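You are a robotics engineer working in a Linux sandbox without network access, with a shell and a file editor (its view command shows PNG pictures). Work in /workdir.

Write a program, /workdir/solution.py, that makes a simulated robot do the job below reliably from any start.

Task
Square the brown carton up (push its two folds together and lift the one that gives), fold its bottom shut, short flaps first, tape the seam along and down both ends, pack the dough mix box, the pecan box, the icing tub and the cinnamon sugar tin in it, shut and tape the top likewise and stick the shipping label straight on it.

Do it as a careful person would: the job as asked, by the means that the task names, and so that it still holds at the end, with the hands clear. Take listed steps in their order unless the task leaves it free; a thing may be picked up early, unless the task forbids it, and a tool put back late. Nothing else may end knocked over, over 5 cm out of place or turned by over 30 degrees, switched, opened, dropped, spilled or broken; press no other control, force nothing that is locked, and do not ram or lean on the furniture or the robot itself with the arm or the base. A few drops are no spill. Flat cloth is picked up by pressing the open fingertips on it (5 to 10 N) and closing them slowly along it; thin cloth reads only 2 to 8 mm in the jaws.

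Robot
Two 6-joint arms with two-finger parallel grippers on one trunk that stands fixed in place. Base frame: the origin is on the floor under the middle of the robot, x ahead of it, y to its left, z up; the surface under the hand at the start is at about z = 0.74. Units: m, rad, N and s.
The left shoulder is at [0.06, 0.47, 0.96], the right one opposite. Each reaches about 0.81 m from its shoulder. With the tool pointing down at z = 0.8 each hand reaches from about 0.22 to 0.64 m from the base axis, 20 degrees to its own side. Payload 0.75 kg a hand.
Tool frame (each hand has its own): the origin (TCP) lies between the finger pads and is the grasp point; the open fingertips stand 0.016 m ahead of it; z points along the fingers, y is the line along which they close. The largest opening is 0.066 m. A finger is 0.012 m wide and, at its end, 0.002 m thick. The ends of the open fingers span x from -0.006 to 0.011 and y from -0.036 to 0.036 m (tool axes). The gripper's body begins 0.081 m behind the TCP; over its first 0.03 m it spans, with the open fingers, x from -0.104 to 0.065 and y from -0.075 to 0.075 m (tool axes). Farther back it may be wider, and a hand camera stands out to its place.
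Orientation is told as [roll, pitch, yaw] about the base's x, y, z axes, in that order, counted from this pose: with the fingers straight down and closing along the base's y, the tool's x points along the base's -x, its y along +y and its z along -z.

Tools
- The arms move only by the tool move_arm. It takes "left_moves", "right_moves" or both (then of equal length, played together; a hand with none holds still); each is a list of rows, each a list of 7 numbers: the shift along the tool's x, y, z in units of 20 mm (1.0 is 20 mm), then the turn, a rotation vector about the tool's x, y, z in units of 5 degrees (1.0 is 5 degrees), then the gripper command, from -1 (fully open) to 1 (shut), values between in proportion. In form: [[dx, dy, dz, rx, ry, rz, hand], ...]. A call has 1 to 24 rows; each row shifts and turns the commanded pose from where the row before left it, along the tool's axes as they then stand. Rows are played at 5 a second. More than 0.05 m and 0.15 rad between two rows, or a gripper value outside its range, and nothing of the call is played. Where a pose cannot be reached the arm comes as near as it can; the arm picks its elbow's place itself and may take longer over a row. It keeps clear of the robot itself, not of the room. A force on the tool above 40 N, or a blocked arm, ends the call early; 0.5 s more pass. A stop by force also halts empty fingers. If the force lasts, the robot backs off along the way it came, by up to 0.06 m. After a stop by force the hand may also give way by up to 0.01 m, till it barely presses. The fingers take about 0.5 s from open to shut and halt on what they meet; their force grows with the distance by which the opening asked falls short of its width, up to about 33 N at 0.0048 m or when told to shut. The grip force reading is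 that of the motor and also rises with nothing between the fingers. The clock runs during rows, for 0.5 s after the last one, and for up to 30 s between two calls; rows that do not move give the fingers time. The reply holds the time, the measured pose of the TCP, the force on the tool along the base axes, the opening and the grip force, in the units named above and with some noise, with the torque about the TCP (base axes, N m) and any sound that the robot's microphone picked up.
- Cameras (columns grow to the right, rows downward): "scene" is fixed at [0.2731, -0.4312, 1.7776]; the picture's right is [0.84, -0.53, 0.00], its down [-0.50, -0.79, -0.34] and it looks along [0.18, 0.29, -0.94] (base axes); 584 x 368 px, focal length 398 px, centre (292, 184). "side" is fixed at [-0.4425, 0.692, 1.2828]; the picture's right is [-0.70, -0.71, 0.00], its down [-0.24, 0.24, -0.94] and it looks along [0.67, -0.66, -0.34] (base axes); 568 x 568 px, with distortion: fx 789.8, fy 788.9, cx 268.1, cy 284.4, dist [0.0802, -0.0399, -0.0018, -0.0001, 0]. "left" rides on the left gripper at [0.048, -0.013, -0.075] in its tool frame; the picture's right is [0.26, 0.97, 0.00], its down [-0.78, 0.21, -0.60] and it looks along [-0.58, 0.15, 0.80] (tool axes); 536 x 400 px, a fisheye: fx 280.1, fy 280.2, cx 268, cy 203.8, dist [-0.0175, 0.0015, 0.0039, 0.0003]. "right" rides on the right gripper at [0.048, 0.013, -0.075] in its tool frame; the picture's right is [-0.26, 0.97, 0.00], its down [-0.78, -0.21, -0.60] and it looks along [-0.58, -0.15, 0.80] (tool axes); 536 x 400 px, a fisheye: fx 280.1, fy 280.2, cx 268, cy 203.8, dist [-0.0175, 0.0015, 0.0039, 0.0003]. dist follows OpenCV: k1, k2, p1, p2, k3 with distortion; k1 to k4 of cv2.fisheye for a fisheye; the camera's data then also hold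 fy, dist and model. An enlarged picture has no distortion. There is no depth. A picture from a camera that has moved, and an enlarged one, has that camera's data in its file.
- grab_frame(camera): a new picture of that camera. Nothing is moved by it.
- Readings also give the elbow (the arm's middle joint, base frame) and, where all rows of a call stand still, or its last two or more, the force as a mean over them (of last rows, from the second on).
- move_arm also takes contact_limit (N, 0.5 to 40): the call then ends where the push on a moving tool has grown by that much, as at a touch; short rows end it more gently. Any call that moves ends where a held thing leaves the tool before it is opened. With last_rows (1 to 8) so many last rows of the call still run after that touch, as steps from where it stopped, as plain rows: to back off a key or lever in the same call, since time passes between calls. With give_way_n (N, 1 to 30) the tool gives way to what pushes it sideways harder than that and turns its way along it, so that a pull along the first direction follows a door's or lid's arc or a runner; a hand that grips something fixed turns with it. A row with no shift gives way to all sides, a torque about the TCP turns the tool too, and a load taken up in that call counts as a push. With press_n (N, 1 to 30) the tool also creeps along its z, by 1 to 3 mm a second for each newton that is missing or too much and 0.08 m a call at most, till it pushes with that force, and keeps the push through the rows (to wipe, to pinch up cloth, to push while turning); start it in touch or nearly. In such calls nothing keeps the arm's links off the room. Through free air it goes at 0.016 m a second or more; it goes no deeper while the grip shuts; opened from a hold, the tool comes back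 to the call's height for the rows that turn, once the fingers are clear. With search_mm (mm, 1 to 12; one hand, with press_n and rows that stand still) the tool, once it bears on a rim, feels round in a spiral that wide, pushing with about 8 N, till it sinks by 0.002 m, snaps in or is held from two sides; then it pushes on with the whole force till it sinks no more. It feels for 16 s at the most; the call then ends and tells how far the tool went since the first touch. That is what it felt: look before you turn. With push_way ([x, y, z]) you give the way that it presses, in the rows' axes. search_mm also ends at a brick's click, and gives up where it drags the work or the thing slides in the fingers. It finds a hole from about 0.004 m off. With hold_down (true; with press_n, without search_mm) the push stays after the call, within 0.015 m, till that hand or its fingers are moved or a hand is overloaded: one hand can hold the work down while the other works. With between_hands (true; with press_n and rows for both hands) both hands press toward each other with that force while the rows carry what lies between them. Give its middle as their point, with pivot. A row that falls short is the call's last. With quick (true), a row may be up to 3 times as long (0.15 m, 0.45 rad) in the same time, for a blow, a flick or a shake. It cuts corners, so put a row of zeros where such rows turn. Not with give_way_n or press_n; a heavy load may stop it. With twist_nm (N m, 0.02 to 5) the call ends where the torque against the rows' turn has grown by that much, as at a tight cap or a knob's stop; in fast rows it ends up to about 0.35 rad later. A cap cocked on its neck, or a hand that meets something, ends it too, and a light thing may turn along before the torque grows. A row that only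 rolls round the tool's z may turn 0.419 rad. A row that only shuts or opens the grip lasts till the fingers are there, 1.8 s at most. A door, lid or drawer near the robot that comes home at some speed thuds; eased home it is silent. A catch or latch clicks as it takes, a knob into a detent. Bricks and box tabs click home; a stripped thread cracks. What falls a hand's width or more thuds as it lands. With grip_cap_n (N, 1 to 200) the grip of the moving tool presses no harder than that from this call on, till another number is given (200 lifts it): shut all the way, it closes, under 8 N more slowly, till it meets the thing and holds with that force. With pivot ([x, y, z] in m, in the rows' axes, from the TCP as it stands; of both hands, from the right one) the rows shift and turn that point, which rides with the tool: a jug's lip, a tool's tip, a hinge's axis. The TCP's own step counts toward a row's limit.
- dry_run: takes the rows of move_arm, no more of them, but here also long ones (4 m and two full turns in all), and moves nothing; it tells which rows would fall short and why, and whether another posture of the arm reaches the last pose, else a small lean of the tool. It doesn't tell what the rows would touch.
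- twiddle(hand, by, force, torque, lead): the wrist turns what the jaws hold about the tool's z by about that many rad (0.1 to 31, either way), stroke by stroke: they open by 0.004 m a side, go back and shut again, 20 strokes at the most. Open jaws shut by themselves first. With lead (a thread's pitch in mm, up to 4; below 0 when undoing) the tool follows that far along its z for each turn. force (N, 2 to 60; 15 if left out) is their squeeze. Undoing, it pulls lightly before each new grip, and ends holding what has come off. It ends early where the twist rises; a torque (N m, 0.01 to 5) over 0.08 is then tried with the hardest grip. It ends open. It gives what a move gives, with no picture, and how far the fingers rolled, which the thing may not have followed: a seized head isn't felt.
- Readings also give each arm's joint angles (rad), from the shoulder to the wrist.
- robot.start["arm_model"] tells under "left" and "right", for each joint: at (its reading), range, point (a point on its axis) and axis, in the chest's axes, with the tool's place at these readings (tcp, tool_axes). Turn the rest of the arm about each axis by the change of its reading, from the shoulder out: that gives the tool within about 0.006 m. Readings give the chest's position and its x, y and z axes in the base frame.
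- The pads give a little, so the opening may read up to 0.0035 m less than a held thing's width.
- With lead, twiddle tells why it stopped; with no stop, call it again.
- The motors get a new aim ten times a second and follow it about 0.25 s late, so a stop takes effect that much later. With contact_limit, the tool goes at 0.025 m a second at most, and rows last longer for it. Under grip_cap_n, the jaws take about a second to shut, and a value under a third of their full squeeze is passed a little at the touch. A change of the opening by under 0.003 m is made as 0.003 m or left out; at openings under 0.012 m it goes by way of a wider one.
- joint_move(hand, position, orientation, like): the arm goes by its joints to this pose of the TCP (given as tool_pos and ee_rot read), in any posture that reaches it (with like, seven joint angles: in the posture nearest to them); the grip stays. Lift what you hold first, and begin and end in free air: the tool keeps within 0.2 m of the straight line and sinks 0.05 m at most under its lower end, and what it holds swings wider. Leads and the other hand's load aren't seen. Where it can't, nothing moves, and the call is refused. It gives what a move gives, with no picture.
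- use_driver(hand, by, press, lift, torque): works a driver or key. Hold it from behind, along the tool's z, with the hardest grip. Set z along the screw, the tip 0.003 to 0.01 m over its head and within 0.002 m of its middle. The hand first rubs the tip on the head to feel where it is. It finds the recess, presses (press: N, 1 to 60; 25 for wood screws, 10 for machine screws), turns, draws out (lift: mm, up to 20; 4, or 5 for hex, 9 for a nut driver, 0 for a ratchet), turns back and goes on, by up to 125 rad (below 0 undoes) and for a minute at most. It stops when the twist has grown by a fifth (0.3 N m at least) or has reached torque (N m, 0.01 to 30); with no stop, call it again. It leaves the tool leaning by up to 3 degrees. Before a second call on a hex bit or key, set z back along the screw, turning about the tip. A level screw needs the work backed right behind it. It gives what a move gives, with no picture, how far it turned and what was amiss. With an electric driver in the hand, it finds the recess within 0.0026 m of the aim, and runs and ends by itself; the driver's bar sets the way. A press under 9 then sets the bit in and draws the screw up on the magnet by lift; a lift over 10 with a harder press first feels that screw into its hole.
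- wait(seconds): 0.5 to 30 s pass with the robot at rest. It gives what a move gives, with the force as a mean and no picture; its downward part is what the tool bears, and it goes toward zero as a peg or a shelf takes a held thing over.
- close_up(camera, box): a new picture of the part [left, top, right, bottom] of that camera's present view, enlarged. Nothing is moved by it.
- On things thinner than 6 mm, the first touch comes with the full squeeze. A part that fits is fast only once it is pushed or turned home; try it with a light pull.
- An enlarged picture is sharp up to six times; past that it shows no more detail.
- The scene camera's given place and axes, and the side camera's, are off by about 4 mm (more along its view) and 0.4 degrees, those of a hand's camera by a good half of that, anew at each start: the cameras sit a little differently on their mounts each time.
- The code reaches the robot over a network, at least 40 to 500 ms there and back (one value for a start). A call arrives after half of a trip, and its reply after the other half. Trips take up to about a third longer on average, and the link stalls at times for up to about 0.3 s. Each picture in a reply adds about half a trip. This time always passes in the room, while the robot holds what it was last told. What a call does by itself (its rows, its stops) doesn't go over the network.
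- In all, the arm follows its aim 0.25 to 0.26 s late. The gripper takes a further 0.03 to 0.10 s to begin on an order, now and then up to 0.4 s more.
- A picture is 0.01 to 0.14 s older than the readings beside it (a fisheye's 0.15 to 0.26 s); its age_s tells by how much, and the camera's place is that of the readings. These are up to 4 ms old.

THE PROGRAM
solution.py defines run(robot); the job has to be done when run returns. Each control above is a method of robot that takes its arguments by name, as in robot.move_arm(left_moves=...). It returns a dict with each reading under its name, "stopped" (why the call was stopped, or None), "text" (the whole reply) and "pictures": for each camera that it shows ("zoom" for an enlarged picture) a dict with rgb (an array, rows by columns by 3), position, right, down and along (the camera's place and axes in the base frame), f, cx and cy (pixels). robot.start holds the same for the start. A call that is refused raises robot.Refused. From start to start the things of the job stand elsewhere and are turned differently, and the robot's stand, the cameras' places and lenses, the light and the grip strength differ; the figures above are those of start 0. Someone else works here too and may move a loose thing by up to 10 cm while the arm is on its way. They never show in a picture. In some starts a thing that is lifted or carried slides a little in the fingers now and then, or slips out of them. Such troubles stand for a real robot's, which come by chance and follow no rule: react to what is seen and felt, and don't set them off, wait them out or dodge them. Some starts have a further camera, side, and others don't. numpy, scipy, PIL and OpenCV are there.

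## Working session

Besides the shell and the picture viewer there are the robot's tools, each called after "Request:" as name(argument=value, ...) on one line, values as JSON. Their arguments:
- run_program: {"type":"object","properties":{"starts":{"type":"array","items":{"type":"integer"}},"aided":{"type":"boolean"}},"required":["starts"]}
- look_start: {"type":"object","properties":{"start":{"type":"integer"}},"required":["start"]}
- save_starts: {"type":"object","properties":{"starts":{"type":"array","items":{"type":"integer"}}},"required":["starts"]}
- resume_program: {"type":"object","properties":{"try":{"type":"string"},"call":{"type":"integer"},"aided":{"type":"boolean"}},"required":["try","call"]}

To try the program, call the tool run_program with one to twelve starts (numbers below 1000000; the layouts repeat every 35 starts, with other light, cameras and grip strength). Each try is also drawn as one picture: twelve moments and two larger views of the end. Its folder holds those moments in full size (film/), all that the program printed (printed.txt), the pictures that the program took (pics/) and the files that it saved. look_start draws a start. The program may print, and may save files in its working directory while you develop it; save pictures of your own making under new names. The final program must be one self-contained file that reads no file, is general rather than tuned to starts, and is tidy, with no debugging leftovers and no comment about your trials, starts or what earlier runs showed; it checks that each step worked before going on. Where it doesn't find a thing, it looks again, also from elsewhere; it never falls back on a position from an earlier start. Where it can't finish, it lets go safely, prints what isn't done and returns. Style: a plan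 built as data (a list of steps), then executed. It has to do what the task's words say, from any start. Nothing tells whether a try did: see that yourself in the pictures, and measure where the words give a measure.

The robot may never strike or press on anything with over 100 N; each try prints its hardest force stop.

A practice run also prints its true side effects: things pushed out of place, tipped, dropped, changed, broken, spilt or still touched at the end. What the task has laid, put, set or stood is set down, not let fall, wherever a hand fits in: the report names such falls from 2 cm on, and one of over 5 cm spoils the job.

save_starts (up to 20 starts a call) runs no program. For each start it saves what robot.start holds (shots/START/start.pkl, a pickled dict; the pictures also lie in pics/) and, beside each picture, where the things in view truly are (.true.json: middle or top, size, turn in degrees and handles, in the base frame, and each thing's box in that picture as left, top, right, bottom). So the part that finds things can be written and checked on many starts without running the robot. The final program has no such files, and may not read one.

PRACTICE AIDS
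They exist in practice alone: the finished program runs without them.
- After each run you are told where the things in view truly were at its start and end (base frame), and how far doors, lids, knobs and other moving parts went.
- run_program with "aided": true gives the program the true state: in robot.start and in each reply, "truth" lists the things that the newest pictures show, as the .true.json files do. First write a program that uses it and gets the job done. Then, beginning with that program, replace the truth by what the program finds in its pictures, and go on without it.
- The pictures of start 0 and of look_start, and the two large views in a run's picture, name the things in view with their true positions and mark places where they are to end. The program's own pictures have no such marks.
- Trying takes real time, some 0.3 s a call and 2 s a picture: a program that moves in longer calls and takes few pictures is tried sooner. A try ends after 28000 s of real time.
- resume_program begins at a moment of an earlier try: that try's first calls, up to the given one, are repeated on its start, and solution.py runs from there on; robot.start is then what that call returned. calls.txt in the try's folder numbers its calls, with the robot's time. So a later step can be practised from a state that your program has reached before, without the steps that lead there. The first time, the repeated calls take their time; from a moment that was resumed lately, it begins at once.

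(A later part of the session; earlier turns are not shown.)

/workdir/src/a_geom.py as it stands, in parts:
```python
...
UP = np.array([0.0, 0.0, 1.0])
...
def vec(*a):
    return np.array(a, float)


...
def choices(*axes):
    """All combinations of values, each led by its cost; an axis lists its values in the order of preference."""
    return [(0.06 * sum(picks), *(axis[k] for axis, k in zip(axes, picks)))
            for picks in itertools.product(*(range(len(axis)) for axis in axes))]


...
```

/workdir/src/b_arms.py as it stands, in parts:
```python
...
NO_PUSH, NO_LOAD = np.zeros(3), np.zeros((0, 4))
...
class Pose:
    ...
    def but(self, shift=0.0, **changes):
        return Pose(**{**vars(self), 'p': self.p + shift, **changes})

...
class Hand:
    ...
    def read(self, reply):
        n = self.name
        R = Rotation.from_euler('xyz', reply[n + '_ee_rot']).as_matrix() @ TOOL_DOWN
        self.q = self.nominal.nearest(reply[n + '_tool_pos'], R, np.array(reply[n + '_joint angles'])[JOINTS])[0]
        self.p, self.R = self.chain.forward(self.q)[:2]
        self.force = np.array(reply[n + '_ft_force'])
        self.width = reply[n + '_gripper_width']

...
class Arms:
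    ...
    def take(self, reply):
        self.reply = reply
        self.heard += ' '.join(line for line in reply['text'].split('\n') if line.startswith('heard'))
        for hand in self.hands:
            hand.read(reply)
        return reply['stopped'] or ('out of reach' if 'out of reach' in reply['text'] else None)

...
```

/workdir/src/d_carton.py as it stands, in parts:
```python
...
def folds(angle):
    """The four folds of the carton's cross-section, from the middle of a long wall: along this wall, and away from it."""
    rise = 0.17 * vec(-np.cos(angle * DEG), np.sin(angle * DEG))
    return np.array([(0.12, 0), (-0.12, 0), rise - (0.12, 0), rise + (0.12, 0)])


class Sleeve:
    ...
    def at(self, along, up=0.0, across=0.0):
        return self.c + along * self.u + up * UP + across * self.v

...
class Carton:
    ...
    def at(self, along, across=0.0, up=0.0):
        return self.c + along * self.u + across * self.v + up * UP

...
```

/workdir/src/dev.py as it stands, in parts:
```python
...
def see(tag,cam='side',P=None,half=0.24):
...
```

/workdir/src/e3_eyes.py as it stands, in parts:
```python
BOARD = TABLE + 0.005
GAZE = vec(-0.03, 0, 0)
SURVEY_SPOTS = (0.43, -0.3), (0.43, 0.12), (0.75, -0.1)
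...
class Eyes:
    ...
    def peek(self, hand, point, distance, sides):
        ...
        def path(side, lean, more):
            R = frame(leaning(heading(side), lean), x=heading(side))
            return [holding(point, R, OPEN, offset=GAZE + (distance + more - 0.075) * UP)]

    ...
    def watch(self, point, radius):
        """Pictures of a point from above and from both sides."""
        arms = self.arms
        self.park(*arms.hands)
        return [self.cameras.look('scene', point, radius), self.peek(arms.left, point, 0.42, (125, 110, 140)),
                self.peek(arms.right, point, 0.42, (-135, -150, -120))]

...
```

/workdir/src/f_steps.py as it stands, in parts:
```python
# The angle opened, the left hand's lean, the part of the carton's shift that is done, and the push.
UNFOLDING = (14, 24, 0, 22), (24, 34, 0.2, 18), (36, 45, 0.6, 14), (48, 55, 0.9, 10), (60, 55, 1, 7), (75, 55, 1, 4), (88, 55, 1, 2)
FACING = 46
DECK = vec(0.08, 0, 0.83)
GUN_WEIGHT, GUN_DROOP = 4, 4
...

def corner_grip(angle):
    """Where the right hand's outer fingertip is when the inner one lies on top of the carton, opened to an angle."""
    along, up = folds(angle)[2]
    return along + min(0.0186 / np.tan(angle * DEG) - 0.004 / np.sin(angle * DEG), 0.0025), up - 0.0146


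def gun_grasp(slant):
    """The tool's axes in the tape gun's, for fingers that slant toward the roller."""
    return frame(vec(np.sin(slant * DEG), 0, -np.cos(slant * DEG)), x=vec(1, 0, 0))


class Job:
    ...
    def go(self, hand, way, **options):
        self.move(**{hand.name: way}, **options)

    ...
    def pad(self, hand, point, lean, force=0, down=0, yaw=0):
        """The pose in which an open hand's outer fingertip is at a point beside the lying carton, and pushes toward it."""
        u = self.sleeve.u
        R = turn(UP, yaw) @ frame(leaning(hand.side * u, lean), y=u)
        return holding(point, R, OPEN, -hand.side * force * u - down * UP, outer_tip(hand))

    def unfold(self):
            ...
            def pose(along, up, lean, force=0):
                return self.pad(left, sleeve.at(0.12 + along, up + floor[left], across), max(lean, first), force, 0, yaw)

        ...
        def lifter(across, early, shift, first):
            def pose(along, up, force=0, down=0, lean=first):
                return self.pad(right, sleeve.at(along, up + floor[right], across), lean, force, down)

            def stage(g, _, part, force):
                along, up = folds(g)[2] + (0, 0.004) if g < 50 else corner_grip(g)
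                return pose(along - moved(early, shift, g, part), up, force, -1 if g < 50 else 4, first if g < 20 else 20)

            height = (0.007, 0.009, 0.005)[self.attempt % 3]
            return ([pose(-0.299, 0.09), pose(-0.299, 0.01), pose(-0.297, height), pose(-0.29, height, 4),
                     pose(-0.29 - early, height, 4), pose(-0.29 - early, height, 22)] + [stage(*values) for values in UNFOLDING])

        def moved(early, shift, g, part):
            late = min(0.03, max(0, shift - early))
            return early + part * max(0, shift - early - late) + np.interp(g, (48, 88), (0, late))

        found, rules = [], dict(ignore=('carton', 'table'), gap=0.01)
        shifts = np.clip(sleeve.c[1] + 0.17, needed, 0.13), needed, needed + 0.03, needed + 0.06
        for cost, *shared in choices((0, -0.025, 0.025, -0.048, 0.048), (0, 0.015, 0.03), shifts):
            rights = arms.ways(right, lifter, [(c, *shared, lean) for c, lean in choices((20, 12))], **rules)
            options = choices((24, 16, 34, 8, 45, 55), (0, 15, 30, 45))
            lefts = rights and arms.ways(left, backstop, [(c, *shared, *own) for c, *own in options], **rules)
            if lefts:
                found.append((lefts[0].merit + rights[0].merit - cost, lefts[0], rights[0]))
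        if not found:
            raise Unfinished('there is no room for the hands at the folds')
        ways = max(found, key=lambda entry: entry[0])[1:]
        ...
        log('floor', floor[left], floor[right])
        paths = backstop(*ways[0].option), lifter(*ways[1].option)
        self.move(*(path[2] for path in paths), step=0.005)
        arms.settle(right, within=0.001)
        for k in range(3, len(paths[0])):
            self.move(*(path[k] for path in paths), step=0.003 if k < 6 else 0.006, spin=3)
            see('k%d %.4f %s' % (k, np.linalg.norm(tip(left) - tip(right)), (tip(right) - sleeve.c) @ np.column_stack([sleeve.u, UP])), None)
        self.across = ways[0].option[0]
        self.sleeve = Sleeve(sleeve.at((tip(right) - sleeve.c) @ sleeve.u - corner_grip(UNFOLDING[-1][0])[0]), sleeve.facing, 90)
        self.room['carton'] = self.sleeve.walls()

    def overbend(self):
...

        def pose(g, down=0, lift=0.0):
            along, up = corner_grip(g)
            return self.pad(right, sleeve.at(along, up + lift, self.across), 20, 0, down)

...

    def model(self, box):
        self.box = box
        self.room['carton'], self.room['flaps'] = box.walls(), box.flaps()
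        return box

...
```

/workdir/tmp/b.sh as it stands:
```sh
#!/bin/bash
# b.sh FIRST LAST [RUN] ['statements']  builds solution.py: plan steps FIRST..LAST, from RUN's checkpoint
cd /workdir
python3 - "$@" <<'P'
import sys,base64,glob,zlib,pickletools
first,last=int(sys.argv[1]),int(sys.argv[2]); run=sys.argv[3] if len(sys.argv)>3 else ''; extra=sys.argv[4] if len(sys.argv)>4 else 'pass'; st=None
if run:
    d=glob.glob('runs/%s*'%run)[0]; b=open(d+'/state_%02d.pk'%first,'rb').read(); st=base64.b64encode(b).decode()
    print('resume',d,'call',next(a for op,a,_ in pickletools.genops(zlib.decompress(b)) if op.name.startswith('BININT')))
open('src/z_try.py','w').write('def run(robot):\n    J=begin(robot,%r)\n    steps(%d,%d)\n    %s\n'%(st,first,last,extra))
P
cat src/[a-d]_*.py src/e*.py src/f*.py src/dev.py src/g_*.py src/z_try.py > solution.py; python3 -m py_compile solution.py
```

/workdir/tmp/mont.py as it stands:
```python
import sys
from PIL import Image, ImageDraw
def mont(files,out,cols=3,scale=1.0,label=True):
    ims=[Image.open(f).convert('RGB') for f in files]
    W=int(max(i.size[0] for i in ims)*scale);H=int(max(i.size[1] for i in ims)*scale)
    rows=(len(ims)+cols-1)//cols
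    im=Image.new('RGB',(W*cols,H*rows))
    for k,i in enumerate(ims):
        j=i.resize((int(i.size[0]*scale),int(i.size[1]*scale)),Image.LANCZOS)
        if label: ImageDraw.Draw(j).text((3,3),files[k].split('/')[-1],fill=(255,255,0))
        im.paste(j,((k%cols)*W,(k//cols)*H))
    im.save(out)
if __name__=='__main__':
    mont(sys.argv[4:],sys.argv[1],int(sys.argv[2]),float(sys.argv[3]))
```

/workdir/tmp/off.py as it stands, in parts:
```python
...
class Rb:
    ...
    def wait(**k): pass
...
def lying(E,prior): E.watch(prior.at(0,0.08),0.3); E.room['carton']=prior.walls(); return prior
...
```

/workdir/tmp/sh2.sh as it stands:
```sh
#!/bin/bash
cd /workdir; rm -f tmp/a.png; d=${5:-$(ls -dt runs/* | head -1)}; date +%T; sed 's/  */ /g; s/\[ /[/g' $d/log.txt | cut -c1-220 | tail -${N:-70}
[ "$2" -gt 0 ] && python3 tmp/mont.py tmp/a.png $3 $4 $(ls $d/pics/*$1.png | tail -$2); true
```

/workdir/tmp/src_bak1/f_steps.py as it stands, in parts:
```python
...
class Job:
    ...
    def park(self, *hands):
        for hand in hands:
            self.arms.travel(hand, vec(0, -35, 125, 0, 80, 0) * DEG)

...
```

Request:
resume_program(try="091_start24", call=81, aided=true)

```text
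start 24: the program ran to its end; ended at 169 s after 57 calls; force stops 0; side effects: none; picture: runs/092_start24/film.png
truly, at the start (base frame, m): brown carton middle [0.382, -0.01, 0.742], turned -92.0 degrees; dough mix box middle [0.395, 0.377, 0.779], turned -72.0 degrees; brown carton inside top [0.332, -0.008, 0.828], turned -92.0 degrees; pecan box middle [0.33, 0.262, 0.771], turned -72.0 degrees; icing tub middle [0.302, 0.378, 0.774], turned -75.0 degrees; cinnamon sugar tin middle [0.424, 0.265, 0.78], turned -75.0 degrees; shipping label middle [0.524, 0.175, 0.815], turned -99.0 degrees; brown carton left wall middle [0.383, 0.026, 0.749], turned to 2.0 degrees (shut 90.0, open 0.0); brown carton left bottom flap middle [0.288, 0.029, 0.749], turned to 0.0 degrees (shut 90.0, open 0.0); brown carton front bottom flap middle [0.283, -0.006, 0.742], turned to 0.0 degrees (shut 90.0, open 0.0); packing board middle [0.361, 0.323, 0.742], turned -75.0 degrees; brown carton back wall middle [0.375, -0.179, 0.752], turned to 178.0 degrees (shut 90.0, open 0.0); brown carton back bottom flap middle [0.277, -0.176, 0.752], turned to 0.0 degrees (shut 90.0, open 0.0); brown carton left top flap middle [0.478, 0.022, 0.749], turned to 0.0 degrees (shut 90.0, open 0.0); brown carton front top flap middle [0.481, -0.013, 0.742], turned to 0.0 degrees (shut 90.0, open 0.0); brown carton back top flap middle [0.474, -0.183, 0.752], turned to 0.0 degrees (shut 90.0, open 0.0)
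truly, at the end (base frame, m): brown carton middle [0.384, -0.05, 0.742], turned -93.0 degrees; dough mix box middle [0.395, 0.377, 0.779], turned -72.0 degrees; brown carton inside top [0.335, -0.047, 0.828], turned -93.0 degrees; pecan box middle [0.33, 0.262, 0.771], turned -72.0 degrees; icing tub middle [0.302, 0.378, 0.774], turned -75.0 degrees; cinnamon sugar tin middle [0.424, 0.265, 0.78], turned -75.0 degrees; shipping label middle [0.524, 0.175, 0.815], turned -99.0 degrees; brown carton left bottom flap middle [0.292, -0.006, 0.77], turned to 0.0 degrees (shut 90.0, open 0.0); brown carton back bottom flap middle [0.277, -0.207, 0.795], turned to 0.0 degrees (shut 90.0, open 0.0); brown carton right bottom flap middle [0.279, -0.246, 0.766], turned to -0.0 degrees (shut 90.0, open 0.0); brown carton left wall middle [0.387, -0.011, 0.77], turned to 16.8 degrees (shut 90.0, open 0.0); brown carton back wall middle [0.376, -0.212, 0.795], turned to 163.2 degrees (shut 90.0, open 0.0); brown carton front bottom flap middle [0.286, -0.044, 0.742], turned to 0.7 degrees (shut 90.0, open 0.0); brown carton right wall middle [0.373, -0.252, 0.766], turned to 16.8 degrees (shut 90.0, open 0.0); brown carton left top flap middle [0.481, -0.016, 0.77], turned to 0.0 degrees (shut 90.0, open 0.0); brown carton back top flap middle [0.474, -0.218, 0.795], turned to 0.0 degrees (shut 90.0, open 0.0)
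truly, parts that move: brown carton left wall turns from 90 (shut) to 0 (open) degrees: 2 at the start, 2 to 66.1 on the way, 16.8 at the end; brown carton left bottom flap turns from 90 (shut) to 0 (open) degrees: 0 at the start, 0 to 0 on the way, 0 at the end; brown carton front bottom flap turns from 90 (shut) to 0 (open) degrees: 0 at the start, 0 to 0.8 on the way, 0.7 at the end; brown carton back wall turns from 90 (shut) to 0 (open) degrees: 178 at the start, 113.9 to 178 on the way, 163.2 at the end; brown carton back bottom flap turns from 90 (shut) to 0 (open) degrees: 0 at the start, 0 to 0 on the way, 0 at the end; brown carton left top flap turns from 90 (shut) to 0 (open) degrees: 0 at the start, 0 to 0 on the way, 0 at the end; brown carton front top flap turns from 90 (shut) to 0 (open) degrees: 0 at the start, 0 to 0 on the way, 0 at the end; brown carton back top flap turns from 90 (shut) to 0 (open) degrees: 0 at the start, 0 to 0 on the way, 0 at the end
```

```bash
cd /workdir && tmp/sh2.sh '' 5 5 0.7
```

```text
18:32:41
== 1 open the carton #81
unfold l (-0.025, 0, np.float64(0.13), 24, 0) m1.98 q[44 25 99 24 43 26] | r (-0.025, 0, np.float64(0.13), 20) m1.98 q[21 8 126 31 44 6]
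floor 0.0036073428412389807 0.0020577564416750516
k3 0.4102 [-0.2913 0.0101] #103 |l e[-2 -1 0] F[-9 12 5] w66 |r e[1 -1 1] F[-7 -8 4] w66 BOX381,-11,742/y-92/t0
k4 0.4101 [-0.2913 0.0101] #104 |r e[1 -1 1] F[-7 -8 5] w66 BOX381,-12,742/y-92/t0
k5 0.4102 [-0.2915 0.0104] #105 |l e[-1 -2 1] F[7 17 8] w66 |r e[2 -1 1] F[2 -22 7] w66 BOX383,-11,742/y-92/t0
k6 0.4074 [-0.2861 0.0454] #106 |l e[-2 -1 0] F[4 17 -2] w66 |r e[-5 -1 -2] F[-2 -21 -6] w66 BOX380,-11,742/y-93/t0 lw14
k7 0.4006 [-0.2918 0.0762] #107 |l e[-5 2 -2] F[2 18 10] w66 |r e[-6 4 1] F[-2 -15 -3] w66 BOX377,-28,742/y-92/t0 lw25
k8 0.3886 [-0.3111 0.1097] #108 |l e[-4 2 -2] F[-5 21 7] w66 |r e[-4 7 4] F[0 -9 0] w66 BOX377,-67,742/y-92/t0 lw38
k9 0.3728 [-0.3195 0.1347] #109 |l e[-3 0 -1] F[-4 15 6] w66 |r e[-3 4 2] F[-3 -7 -1] w66 BOX376,-100,742/y-92/t0 lw50
k10 0.3728 [-0.3212 0.1351] #110 |l e[0 4 -1] F[-10 22 12] w66 |r e[2 -9 0] F[-11 -16 7] w66 BOX379,-102,742/y-92/t0
k11 0.3637 [-0.3018 0.1508] #111 |l e[8 5 4] F[3 8 0] w66 |r e[7 -18 -1] F[-10 -18 3] w66 BOX386,-105,742/y-92/t0 lw60
k12 0.3562 [-0.2848 0.1597] #112 |l e[13 9 7] F[1 13 3] w66 |r e[11 -25 2] F[-12 -22 12] w66 BOX390,-106,742/y-92/t0 lw66
== 2 square the carton #112
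press #115 |l e[11 7 7] F[2 6 2] w66 |r e[5 -11 2] F[9 -1 4] w66 BOX389,-106,743/y-93/t1 lw64
g100 #120 |r e[-3 -2 -3] F[-7 -5 -1] w66 BOX384,-50,742/y-93/t0 lw17
g110 #121 |r e[-3 -2 -4] F[-8 -6 0] w66 
g120 #122 |r e[-1 -3 -3] F[-8 -5 1] w66 
g128 #123 |r e[-2 -3 -4] F[-6 -7 0] w66 
g135 #124 |r e[-1 -4 -4] F[-8 -6 1] w66 
held #126 |r e[-1 -2 -4] F[-5 -4 2] w66 
 lying [0.389 -0.051 -1.9 14.4 ] [0.97 0.02] | true BOX384,-50,742/y-93/t0 lw17
```

```bash
cd /workdir && python3 - <<'E'
s=open('src/f_steps.py').read()
def sub(a,b):
    global s
    assert a in s,a
    s=s.replace(a,b)
a=s.index('def corner_grip'); b=s.index('def gun_grasp'); s=s[:a]+s[b:]
sub('''                along, up = folds(g)[2] + (0, 0.004) if g < 50 else corner_grip(g)
                return pose(along - moved(early, shift, g, part), up, force, -1 if g < 50 else 4, first if g < 20 else 20)
''','''                along, up = folds(g)[2]
                down = np.interp(g, (48, 88), (-1, 8))
                return pose(along - moved(early, shift, g, part), up + 0.004, force, down, first if g < 20 else 20)
''')
sub("(60, 55, 1, 7), (75, 55, 1, 4), (88, 55, 1, 2)","(60, 55, 1, 8), (75, 55, 1, 5), (90, 55, 1, 3)")
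sub(" - corner_grip(UNFOLDING[-1][0])[0])"," + 0.12)")
sub("choices((0, -0.025, 0.025, -0.048, 0.048), (0, 0.015, 0.03), shifts)","choices(ACROSS, (0, 0.015, 0.03), shifts)")
sub("FACING = 46\n","ACROSS = 0, -0.025, 0.025, -0.048, 0.048\nFACING = 46\n")
a=s.index("        def pose(g, down=0, lift=0.0):"); b=s.index("    def model(self")
s=s[:a]+'''        def pose(g, down=0, force=0):
            along, up = folds(g)[2]
            return self.pad(right, sleeve.at(along, up + 0.004, self.across), 20, force, down)

        self.go(right, pose(90, 18, 2), step=0.004)
        see('press')
        self.go(left, left.goal.but(0.015 * sleeve.u + 0.1 * UP, push=NO_PUSH), step=0.012)
        self.park(left)
        for g, down in ((100, 16), (110, 12), (120, 10), (128, 10), (135, 10)):
            self.go(right, pose(g, down, 2), step=0.006)
            see('g%d' % g, None)
        self.arms.take(self.arms.robot.wait(seconds=10))
        see('held')
        self.go(right, [pose(g, 4) for g in (125, 112, 100)] + [pose(90)], step=0.008)
        see('back')
        self.go(right, pose(90).but(0.05 * UP - 0.015 * sleeve.u), step=0.006)
        self.sleeve = self.eyes.lying(sleeve)

'''+s[b:]
open('src/f_steps.py','w').write(s)
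E
tmp/b.sh 1 2 091
```

```text
resume runs/091_start24 call 81
```

Request:
resume_program(try="091_start24", call=81, aided=true)

```text
start 24: the program ran to its end; ended at 173 s after 60 calls; force stops 0; side effects: none; picture: runs/093_start24/film.png
truly, at the start (base frame, m): brown carton middle [0.382, -0.01, 0.742], turned -92.0 degrees; dough mix box middle [0.395, 0.377, 0.779], turned -72.0 degrees; brown carton inside top [0.332, -0.008, 0.828], turned -92.0 degrees; pecan box middle [0.33, 0.262, 0.771], turned -72.0 degrees; icing tub middle [0.302, 0.378, 0.774], turned -75.0 degrees; cinnamon sugar tin middle [0.424, 0.265, 0.78], turned -75.0 degrees; shipping label middle [0.524, 0.175, 0.815], turned -99.0 degrees; brown carton left wall middle [0.383, 0.026, 0.749], turned to 2.0 degrees (shut 90.0, open 0.0); brown carton left bottom flap middle [0.288, 0.029, 0.749], turned to 0.0 degrees (shut 90.0, open 0.0); brown carton front bottom flap middle [0.283, -0.006, 0.742], turned to 0.0 degrees (shut 90.0, open 0.0); packing board middle [0.361, 0.323, 0.742], turned -75.0 degrees; brown carton back wall middle [0.375, -0.179, 0.752], turned to 178.0 degrees (shut 90.0, open 0.0); brown carton back bottom flap middle [0.277, -0.176, 0.752], turned to 0.0 degrees (shut 90.0, open 0.0); brown carton left top flap middle [0.478, 0.022, 0.749], turned to 0.0 degrees (shut 90.0, open 0.0); brown carton front top flap middle [0.481, -0.013, 0.742], turned to 0.0 degrees (shut 90.0, open 0.0); brown carton back top flap middle [0.474, -0.183, 0.752], turned to 0.0 degrees (shut 90.0, open 0.0)
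truly, at the end (base frame, m): brown carton middle [0.386, -0.058, 0.742], turned -94.0 degrees; dough mix box middle [0.395, 0.377, 0.779], turned -72.0 degrees; brown carton inside top [0.336, -0.055, 0.828], turned -94.0 degrees; pecan box middle [0.33, 0.262, 0.771], turned -72.0 degrees; icing tub middle [0.302, 0.378, 0.774], turned -75.0 degrees; cinnamon sugar tin middle [0.424, 0.265, 0.78], turned -75.0 degrees; shipping label middle [0.524, 0.175, 0.815], turned -99.0 degrees; brown carton back bottom flap middle [0.278, -0.205, 0.819], turned to 0.0 degrees (shut 90.0, open 0.0); brown carton left bottom flap middle [0.294, -0.008, 0.782], turned to 0.0 degrees (shut 90.0, open 0.0); brown carton right bottom flap middle [0.279, -0.249, 0.779], turned to -0.0 degrees (shut 90.0, open 0.0); brown carton back wall middle [0.376, -0.211, 0.819], turned to 154.4 degrees (shut 90.0, open 0.0); brown carton left wall middle [0.388, -0.014, 0.782], turned to 25.6 degrees (shut 90.0, open 0.0); brown carton right wall middle [0.373, -0.255, 0.779], turned to 25.6 degrees (shut 90.0, open 0.0); brown carton front bottom flap middle [0.287, -0.052, 0.742], turned to 0.1 degrees (shut 90.0, open 0.0); brown carton back top flap middle [0.475, -0.217, 0.819], turned to 0.0 degrees (shut 90.0, open 0.0); brown carton left top flap middle [0.483, -0.02, 0.782], turned to 0.0 degrees (shut 90.0, open 0.0)
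truly, parts that move: brown carton left wall turns from 90 (shut) to 0 (open) degrees: 2 at the start, 2 to 84.9 on the way, 25.6 at the end; brown carton left bottom flap turns from 90 (shut) to 0 (open) degrees: 0 at the start, 0 to 0 on the way, 0 at the end; brown carton front bottom flap turns from 90 (shut) to 0 (open) degrees: 0 at the start, 0 to 0.1 on the way, 0.1 at the end; brown carton back wall turns from 90 (shut) to 0 (open) degrees: 178 at the start, 95.2 to 178 on the way, 154.4 at the end; brown carton back bottom flap turns from 90 (shut) to 0 (open) degrees: 0 at the start, 0 to 0 on the way, 0 at the end; brown carton left top flap turns from 90 (shut) to 0 (open) degrees: 0 at the start, 0 to 0 on the way, 0 at the end; brown carton front top flap turns from 90 (shut) to 0 (open) degrees: 0 at the start, 0 to 0 on the way, 0 at the end; brown carton back top flap turns from 90 (shut) to 0 (open) degrees: 0 at the start, 0 to 0 on the way, 0 at the end
```

```bash
cd /workdir && N=17 tmp/sh2.sh '' 6 6 0.6
```

```text
18:34:49
k6 0.4070 [-0.2861 0.0442] #107 |r e[-6 -1 -3] F[-3 -21 -7] w66 BOX380,-11,742/y-93/t0 lw14
k7 0.4002 [-0.2918 0.0764] #108 |l e[-2 2 0] F[3 19 12] w66 |r e[-6 4 2] F[-4 -16 -3] w66 BOX381,-28,742/y-93/t0 lw26
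k8 0.3882 [-0.3109 0.1092] #109 |l e[1 3 0] F[-5 20 8] w66 |r e[-6 7 4] F[0 -9 0] w66 BOX381,-68,742/y-93/t0 lw39
k9 0.3717 [-0.3179 0.1353] #110 |l e[0 0 0] F[-6 16 8] w66 |r e[-4 6 3] F[-2 -5 -2] w66 BOX380,-100,742/y-93/t0 lw50
k10 0.3706 [-0.3181 0.1511] #111 |l e[1 0 2] F[-7 19 10] w66 |r e[-2 -4 -2] F[0 -10 -8] w66 BOX381,-110,746/y-93/t2 lw52
k11 0.3573 [-0.2941 0.1679] #112 |l e[5 1 8] F[5 3 1] w66 |r e[1 -10 -2] F[-9 -12 -2] w66 BOX384,-118,745/y-93/t2 lw65
k12 0.3325 [-0.2567 0.1738] #113 |l e[10 3 9] F[4 3 -1] w66 |r e[1 -6 -2] F[-7 -9 1] w66 BOX385,-133,742/y-94/t0 lw85
== 2 square the carton #113
press #116 |l e[8 2 9] F[4 2 0] w66 |r e[0 -4 -1] F[9 2 6] w66 lw84
g100 #121 |r e[-4 0 -6] F[-7 -6 -1] w66 BOX386,-58,742/y-94/t0 lw26
g110 #122 |r e[-5 1 -5] F[-8 -6 0] w66 
g120 #123 |r e[-5 1 -5] F[-7 -7 -1] w66 
g128 #124 |r e[-4 0 -4] F[-8 -8 1] w66 
g135 #125 |r e[-4 0 -4] F[-7 -6 0] w66 
held #127 |r e[-3 1 -4] F[-3 -4 1] w66 
back #129 |r e[-2 0 0] F[9 5 -2] w66 
 lying [0.392 -0.06 -2.86 23.7 ] [0.96 0.02] | true BOX386,-58,742/y-94/t0 lw26
```

View /workdir/tmp/a.png

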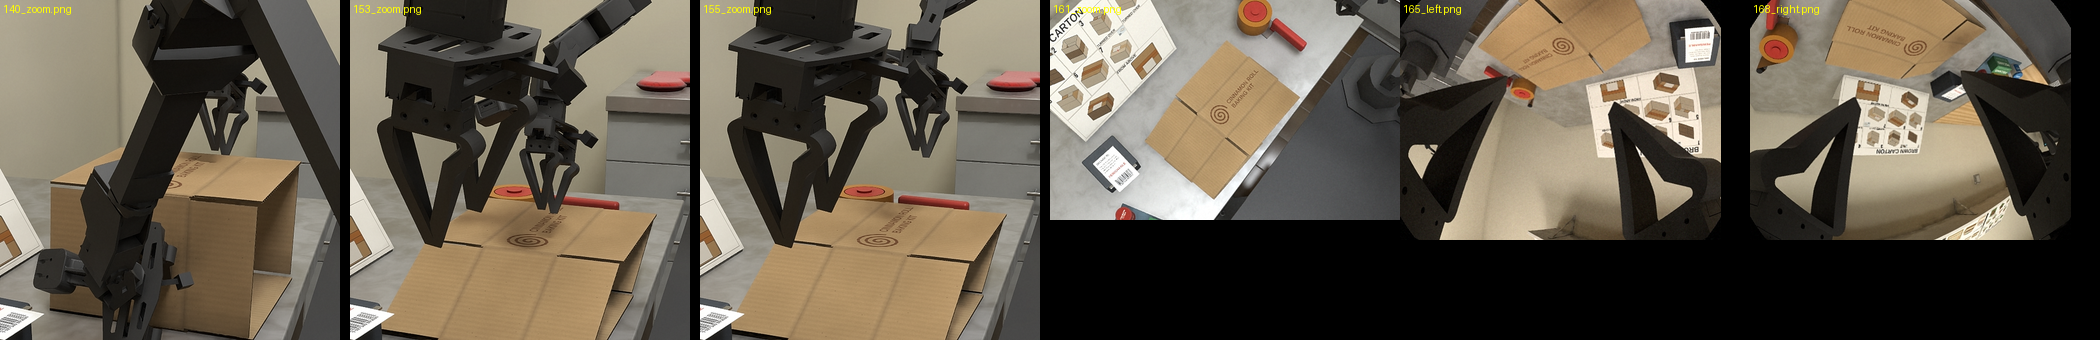

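```bash
cd /workdir && cat > tmp/ed.py <<'E'
def sub(p,*pairs):
    p='/workdir/src/'+p; s=open(p).read()
    for a,b in zip(pairs[::2],pairs[1::2]):
        assert a in s,(p,a)
        s=s.replace(a,b)
    open(p,'w').write(s)
def between(p,a,b,new):
    p='/workdir/src/'+p; s=open(p).read(); i=s.index(a); j=s.index(b,i) if b else len(s)
    open(p,'w').write(s[:i]+new+s[j:])
E
python3 - <<'E'
exec(open('/workdir/tmp/ed.py').read())
sub('f_steps.py',"(90, 55, 1, 3)","(90, 55, 1, 5), (104, 55, 1, 5)",
"down = np.interp(g, (48, 88), (-1, 8))","down = np.interp(g, (48, 75, 104), (-1, 6, 20))",
" @ sleeve.u + 0.12)"," @ sleeve.u - folds(UNFOLDING[-1][0])[2, 0])",
"self.go(right, pose(90, 18, 2), step=0.004)","self.go(right, pose(UNFOLDING[-1][0], 28, 2), step=0.004)",
"((100, 16), (110, 12), (120, 10), (128, 10), (135, 10))","((112, 20), (120, 14), (128, 10), (135, 10))",
"left.goal.but(0.015 * sleeve.u + 0.1 * UP, push=NO_PUSH)","left.goal.but(0.04 * sleeve.u + 0.1 * UP, push=NO_PUSH)",
"ACROSS = 0, -0.025, 0.025, -0.048, 0.048","ACROSS = -0.09,")
sub('e3_eyes.py',"GAZE = vec(-0.03, 0, 0)","LENS, GAZE = vec(0.048, 0, -0.075), vec(-0.27, 0, 0.96)","GAZE + (distance + more - 0.075) * UP","LENS + (distance + more) * GAZE","point, 0.42, (","point, 0.46, (")
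E
tmp/b.sh 1 2 091
```

```text
resume runs/091_start24 call 81
```

Request:
resume_program(try="091_start24", call=81, aided=true)

```text
start 24: the program ran to its end; ended at 112 s after 21 calls; force stops 5, the hardest at 66 N; side effects: none; picture: runs/094_start24/film.png
truly, at the start (base frame, m): brown carton middle [0.382, -0.01, 0.742], turned -92.0 degrees; dough mix box middle [0.395, 0.377, 0.779], turned -72.0 degrees; brown carton inside top [0.332, -0.008, 0.828], turned -92.0 degrees; pecan box middle [0.33, 0.262, 0.771], turned -72.0 degrees; icing tub middle [0.302, 0.378, 0.774], turned -75.0 degrees; cinnamon sugar tin middle [0.424, 0.265, 0.78], turned -75.0 degrees; shipping label middle [0.524, 0.175, 0.815], turned -99.0 degrees; brown carton left wall middle [0.383, 0.026, 0.749], turned to 2.0 degrees (shut 90.0, open 0.0); brown carton left bottom flap middle [0.288, 0.029, 0.749], turned to 0.0 degrees (shut 90.0, open 0.0); brown carton front bottom flap middle [0.283, -0.006, 0.742], turned to 0.0 degrees (shut 90.0, open 0.0); packing board middle [0.361, 0.323, 0.742], turned -75.0 degrees; brown carton back wall middle [0.375, -0.179, 0.752], turned to 178.0 degrees (shut 90.0, open 0.0); brown carton back bottom flap middle [0.277, -0.176, 0.752], turned to 0.0 degrees (shut 90.0, open 0.0); brown carton left top flap middle [0.478, 0.022, 0.749], turned to 0.0 degrees (shut 90.0, open 0.0); brown carton front top flap middle [0.481, -0.013, 0.742], turned to 0.0 degrees (shut 90.0, open 0.0); brown carton back top flap middle [0.474, -0.183, 0.752], turned to 0.0 degrees (shut 90.0, open 0.0)
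truly, at the end (base frame, m): brown carton middle [0.382, -0.01, 0.742], turned -92.0 degrees; dough mix box middle [0.395, 0.377, 0.779], turned -72.0 degrees; brown carton inside top [0.332, -0.008, 0.828], turned -92.0 degrees; pecan box middle [0.33, 0.262, 0.771], turned -72.0 degrees; icing tub middle [0.302, 0.378, 0.774], turned -75.0 degrees; cinnamon sugar tin middle [0.424, 0.265, 0.78], turned -75.0 degrees; shipping label middle [0.524, 0.175, 0.815], turned -99.0 degrees; brown carton left bottom flap middle [0.288, 0.029, 0.749], turned to 0.0 degrees (shut 90.0, open 0.0); brown carton right bottom flap middle [0.279, -0.211, 0.745], turned to -0.0 degrees (shut 90.0, open 0.0); brown carton back bottom flap middle [0.277, -0.176, 0.752], turned to 0.0 degrees (shut 90.0, open 0.0); brown carton front bottom flap middle [0.283, -0.006, 0.742], turned to 0.0 degrees (shut 90.0, open 0.0); brown carton left wall middle [0.383, 0.026, 0.749], turned to 2.0 degrees (shut 90.0, open 0.0); brown carton back wall middle [0.375, -0.179, 0.752], turned to 178.0 degrees (shut 90.0, open 0.0); brown carton left top flap middle [0.478, 0.022, 0.749], turned to 0.0 degrees (shut 90.0, open 0.0); brown carton back top flap middle [0.474, -0.183, 0.752], turned to 0.0 degrees (shut 90.0, open 0.0); brown carton front top flap middle [0.481, -0.013, 0.742], turned to 0.0 degrees (shut 90.0, open 0.0)
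truly, parts that move: brown carton left wall turns from 90 (shut) to 0 (open) degrees: 2 at the start, 2 to 2 on the way, 2 at the end; brown carton left bottom flap turns from 90 (shut) to 0 (open) degrees: 0 at the start, 0 to 0 on the way, 0 at the end; brown carton front bottom flap turns from 90 (shut) to 0 (open) degrees: 0 at the start, 0 to 0 on the way, 0 at the end; brown carton back wall turns from 90 (shut) to 0 (open) degrees: 178 at the start, 178 to 178 on the way, 178 at the end; brown carton back bottom flap turns from 90 (shut) to 0 (open) degrees: 0 at the start, 0 to 0 on the way, 0 at the end; brown carton left top flap turns from 90 (shut) to 0 (open) degrees: 0 at the start, 0 to 0 on the way, 0 at the end; brown carton front top flap turns from 90 (shut) to 0 (open) degrees: 0 at the start, 0 to 0 on the way, 0 at the end; brown carton back top flap turns from 90 (shut) to 0 (open) degrees: 0 at the start, 0 to 0 on the way, 0 at the end
```

```bash
cd /workdir && N=24 tmp/sh2.sh '' 6 6 0.6
```

```text
18:36:04
== 1 open the carton #81
unfold l (-0.09, 0, np.float64(0.13), 24, 0) m1.98 q[51 18 111 25 36 30] | r (-0.09, 0, np.float64(0.13), 20) m1.99 q[27 -1 138 32 39 9]
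UNF the table is not felt beside the carton @ [1094] ['unfold']
failed #102 |l e[0 0 0] F[0 2 0] w66 |r e[0 0 0] F[-3 0 2] w66 BOX382,-10,742/y-92/t0
```

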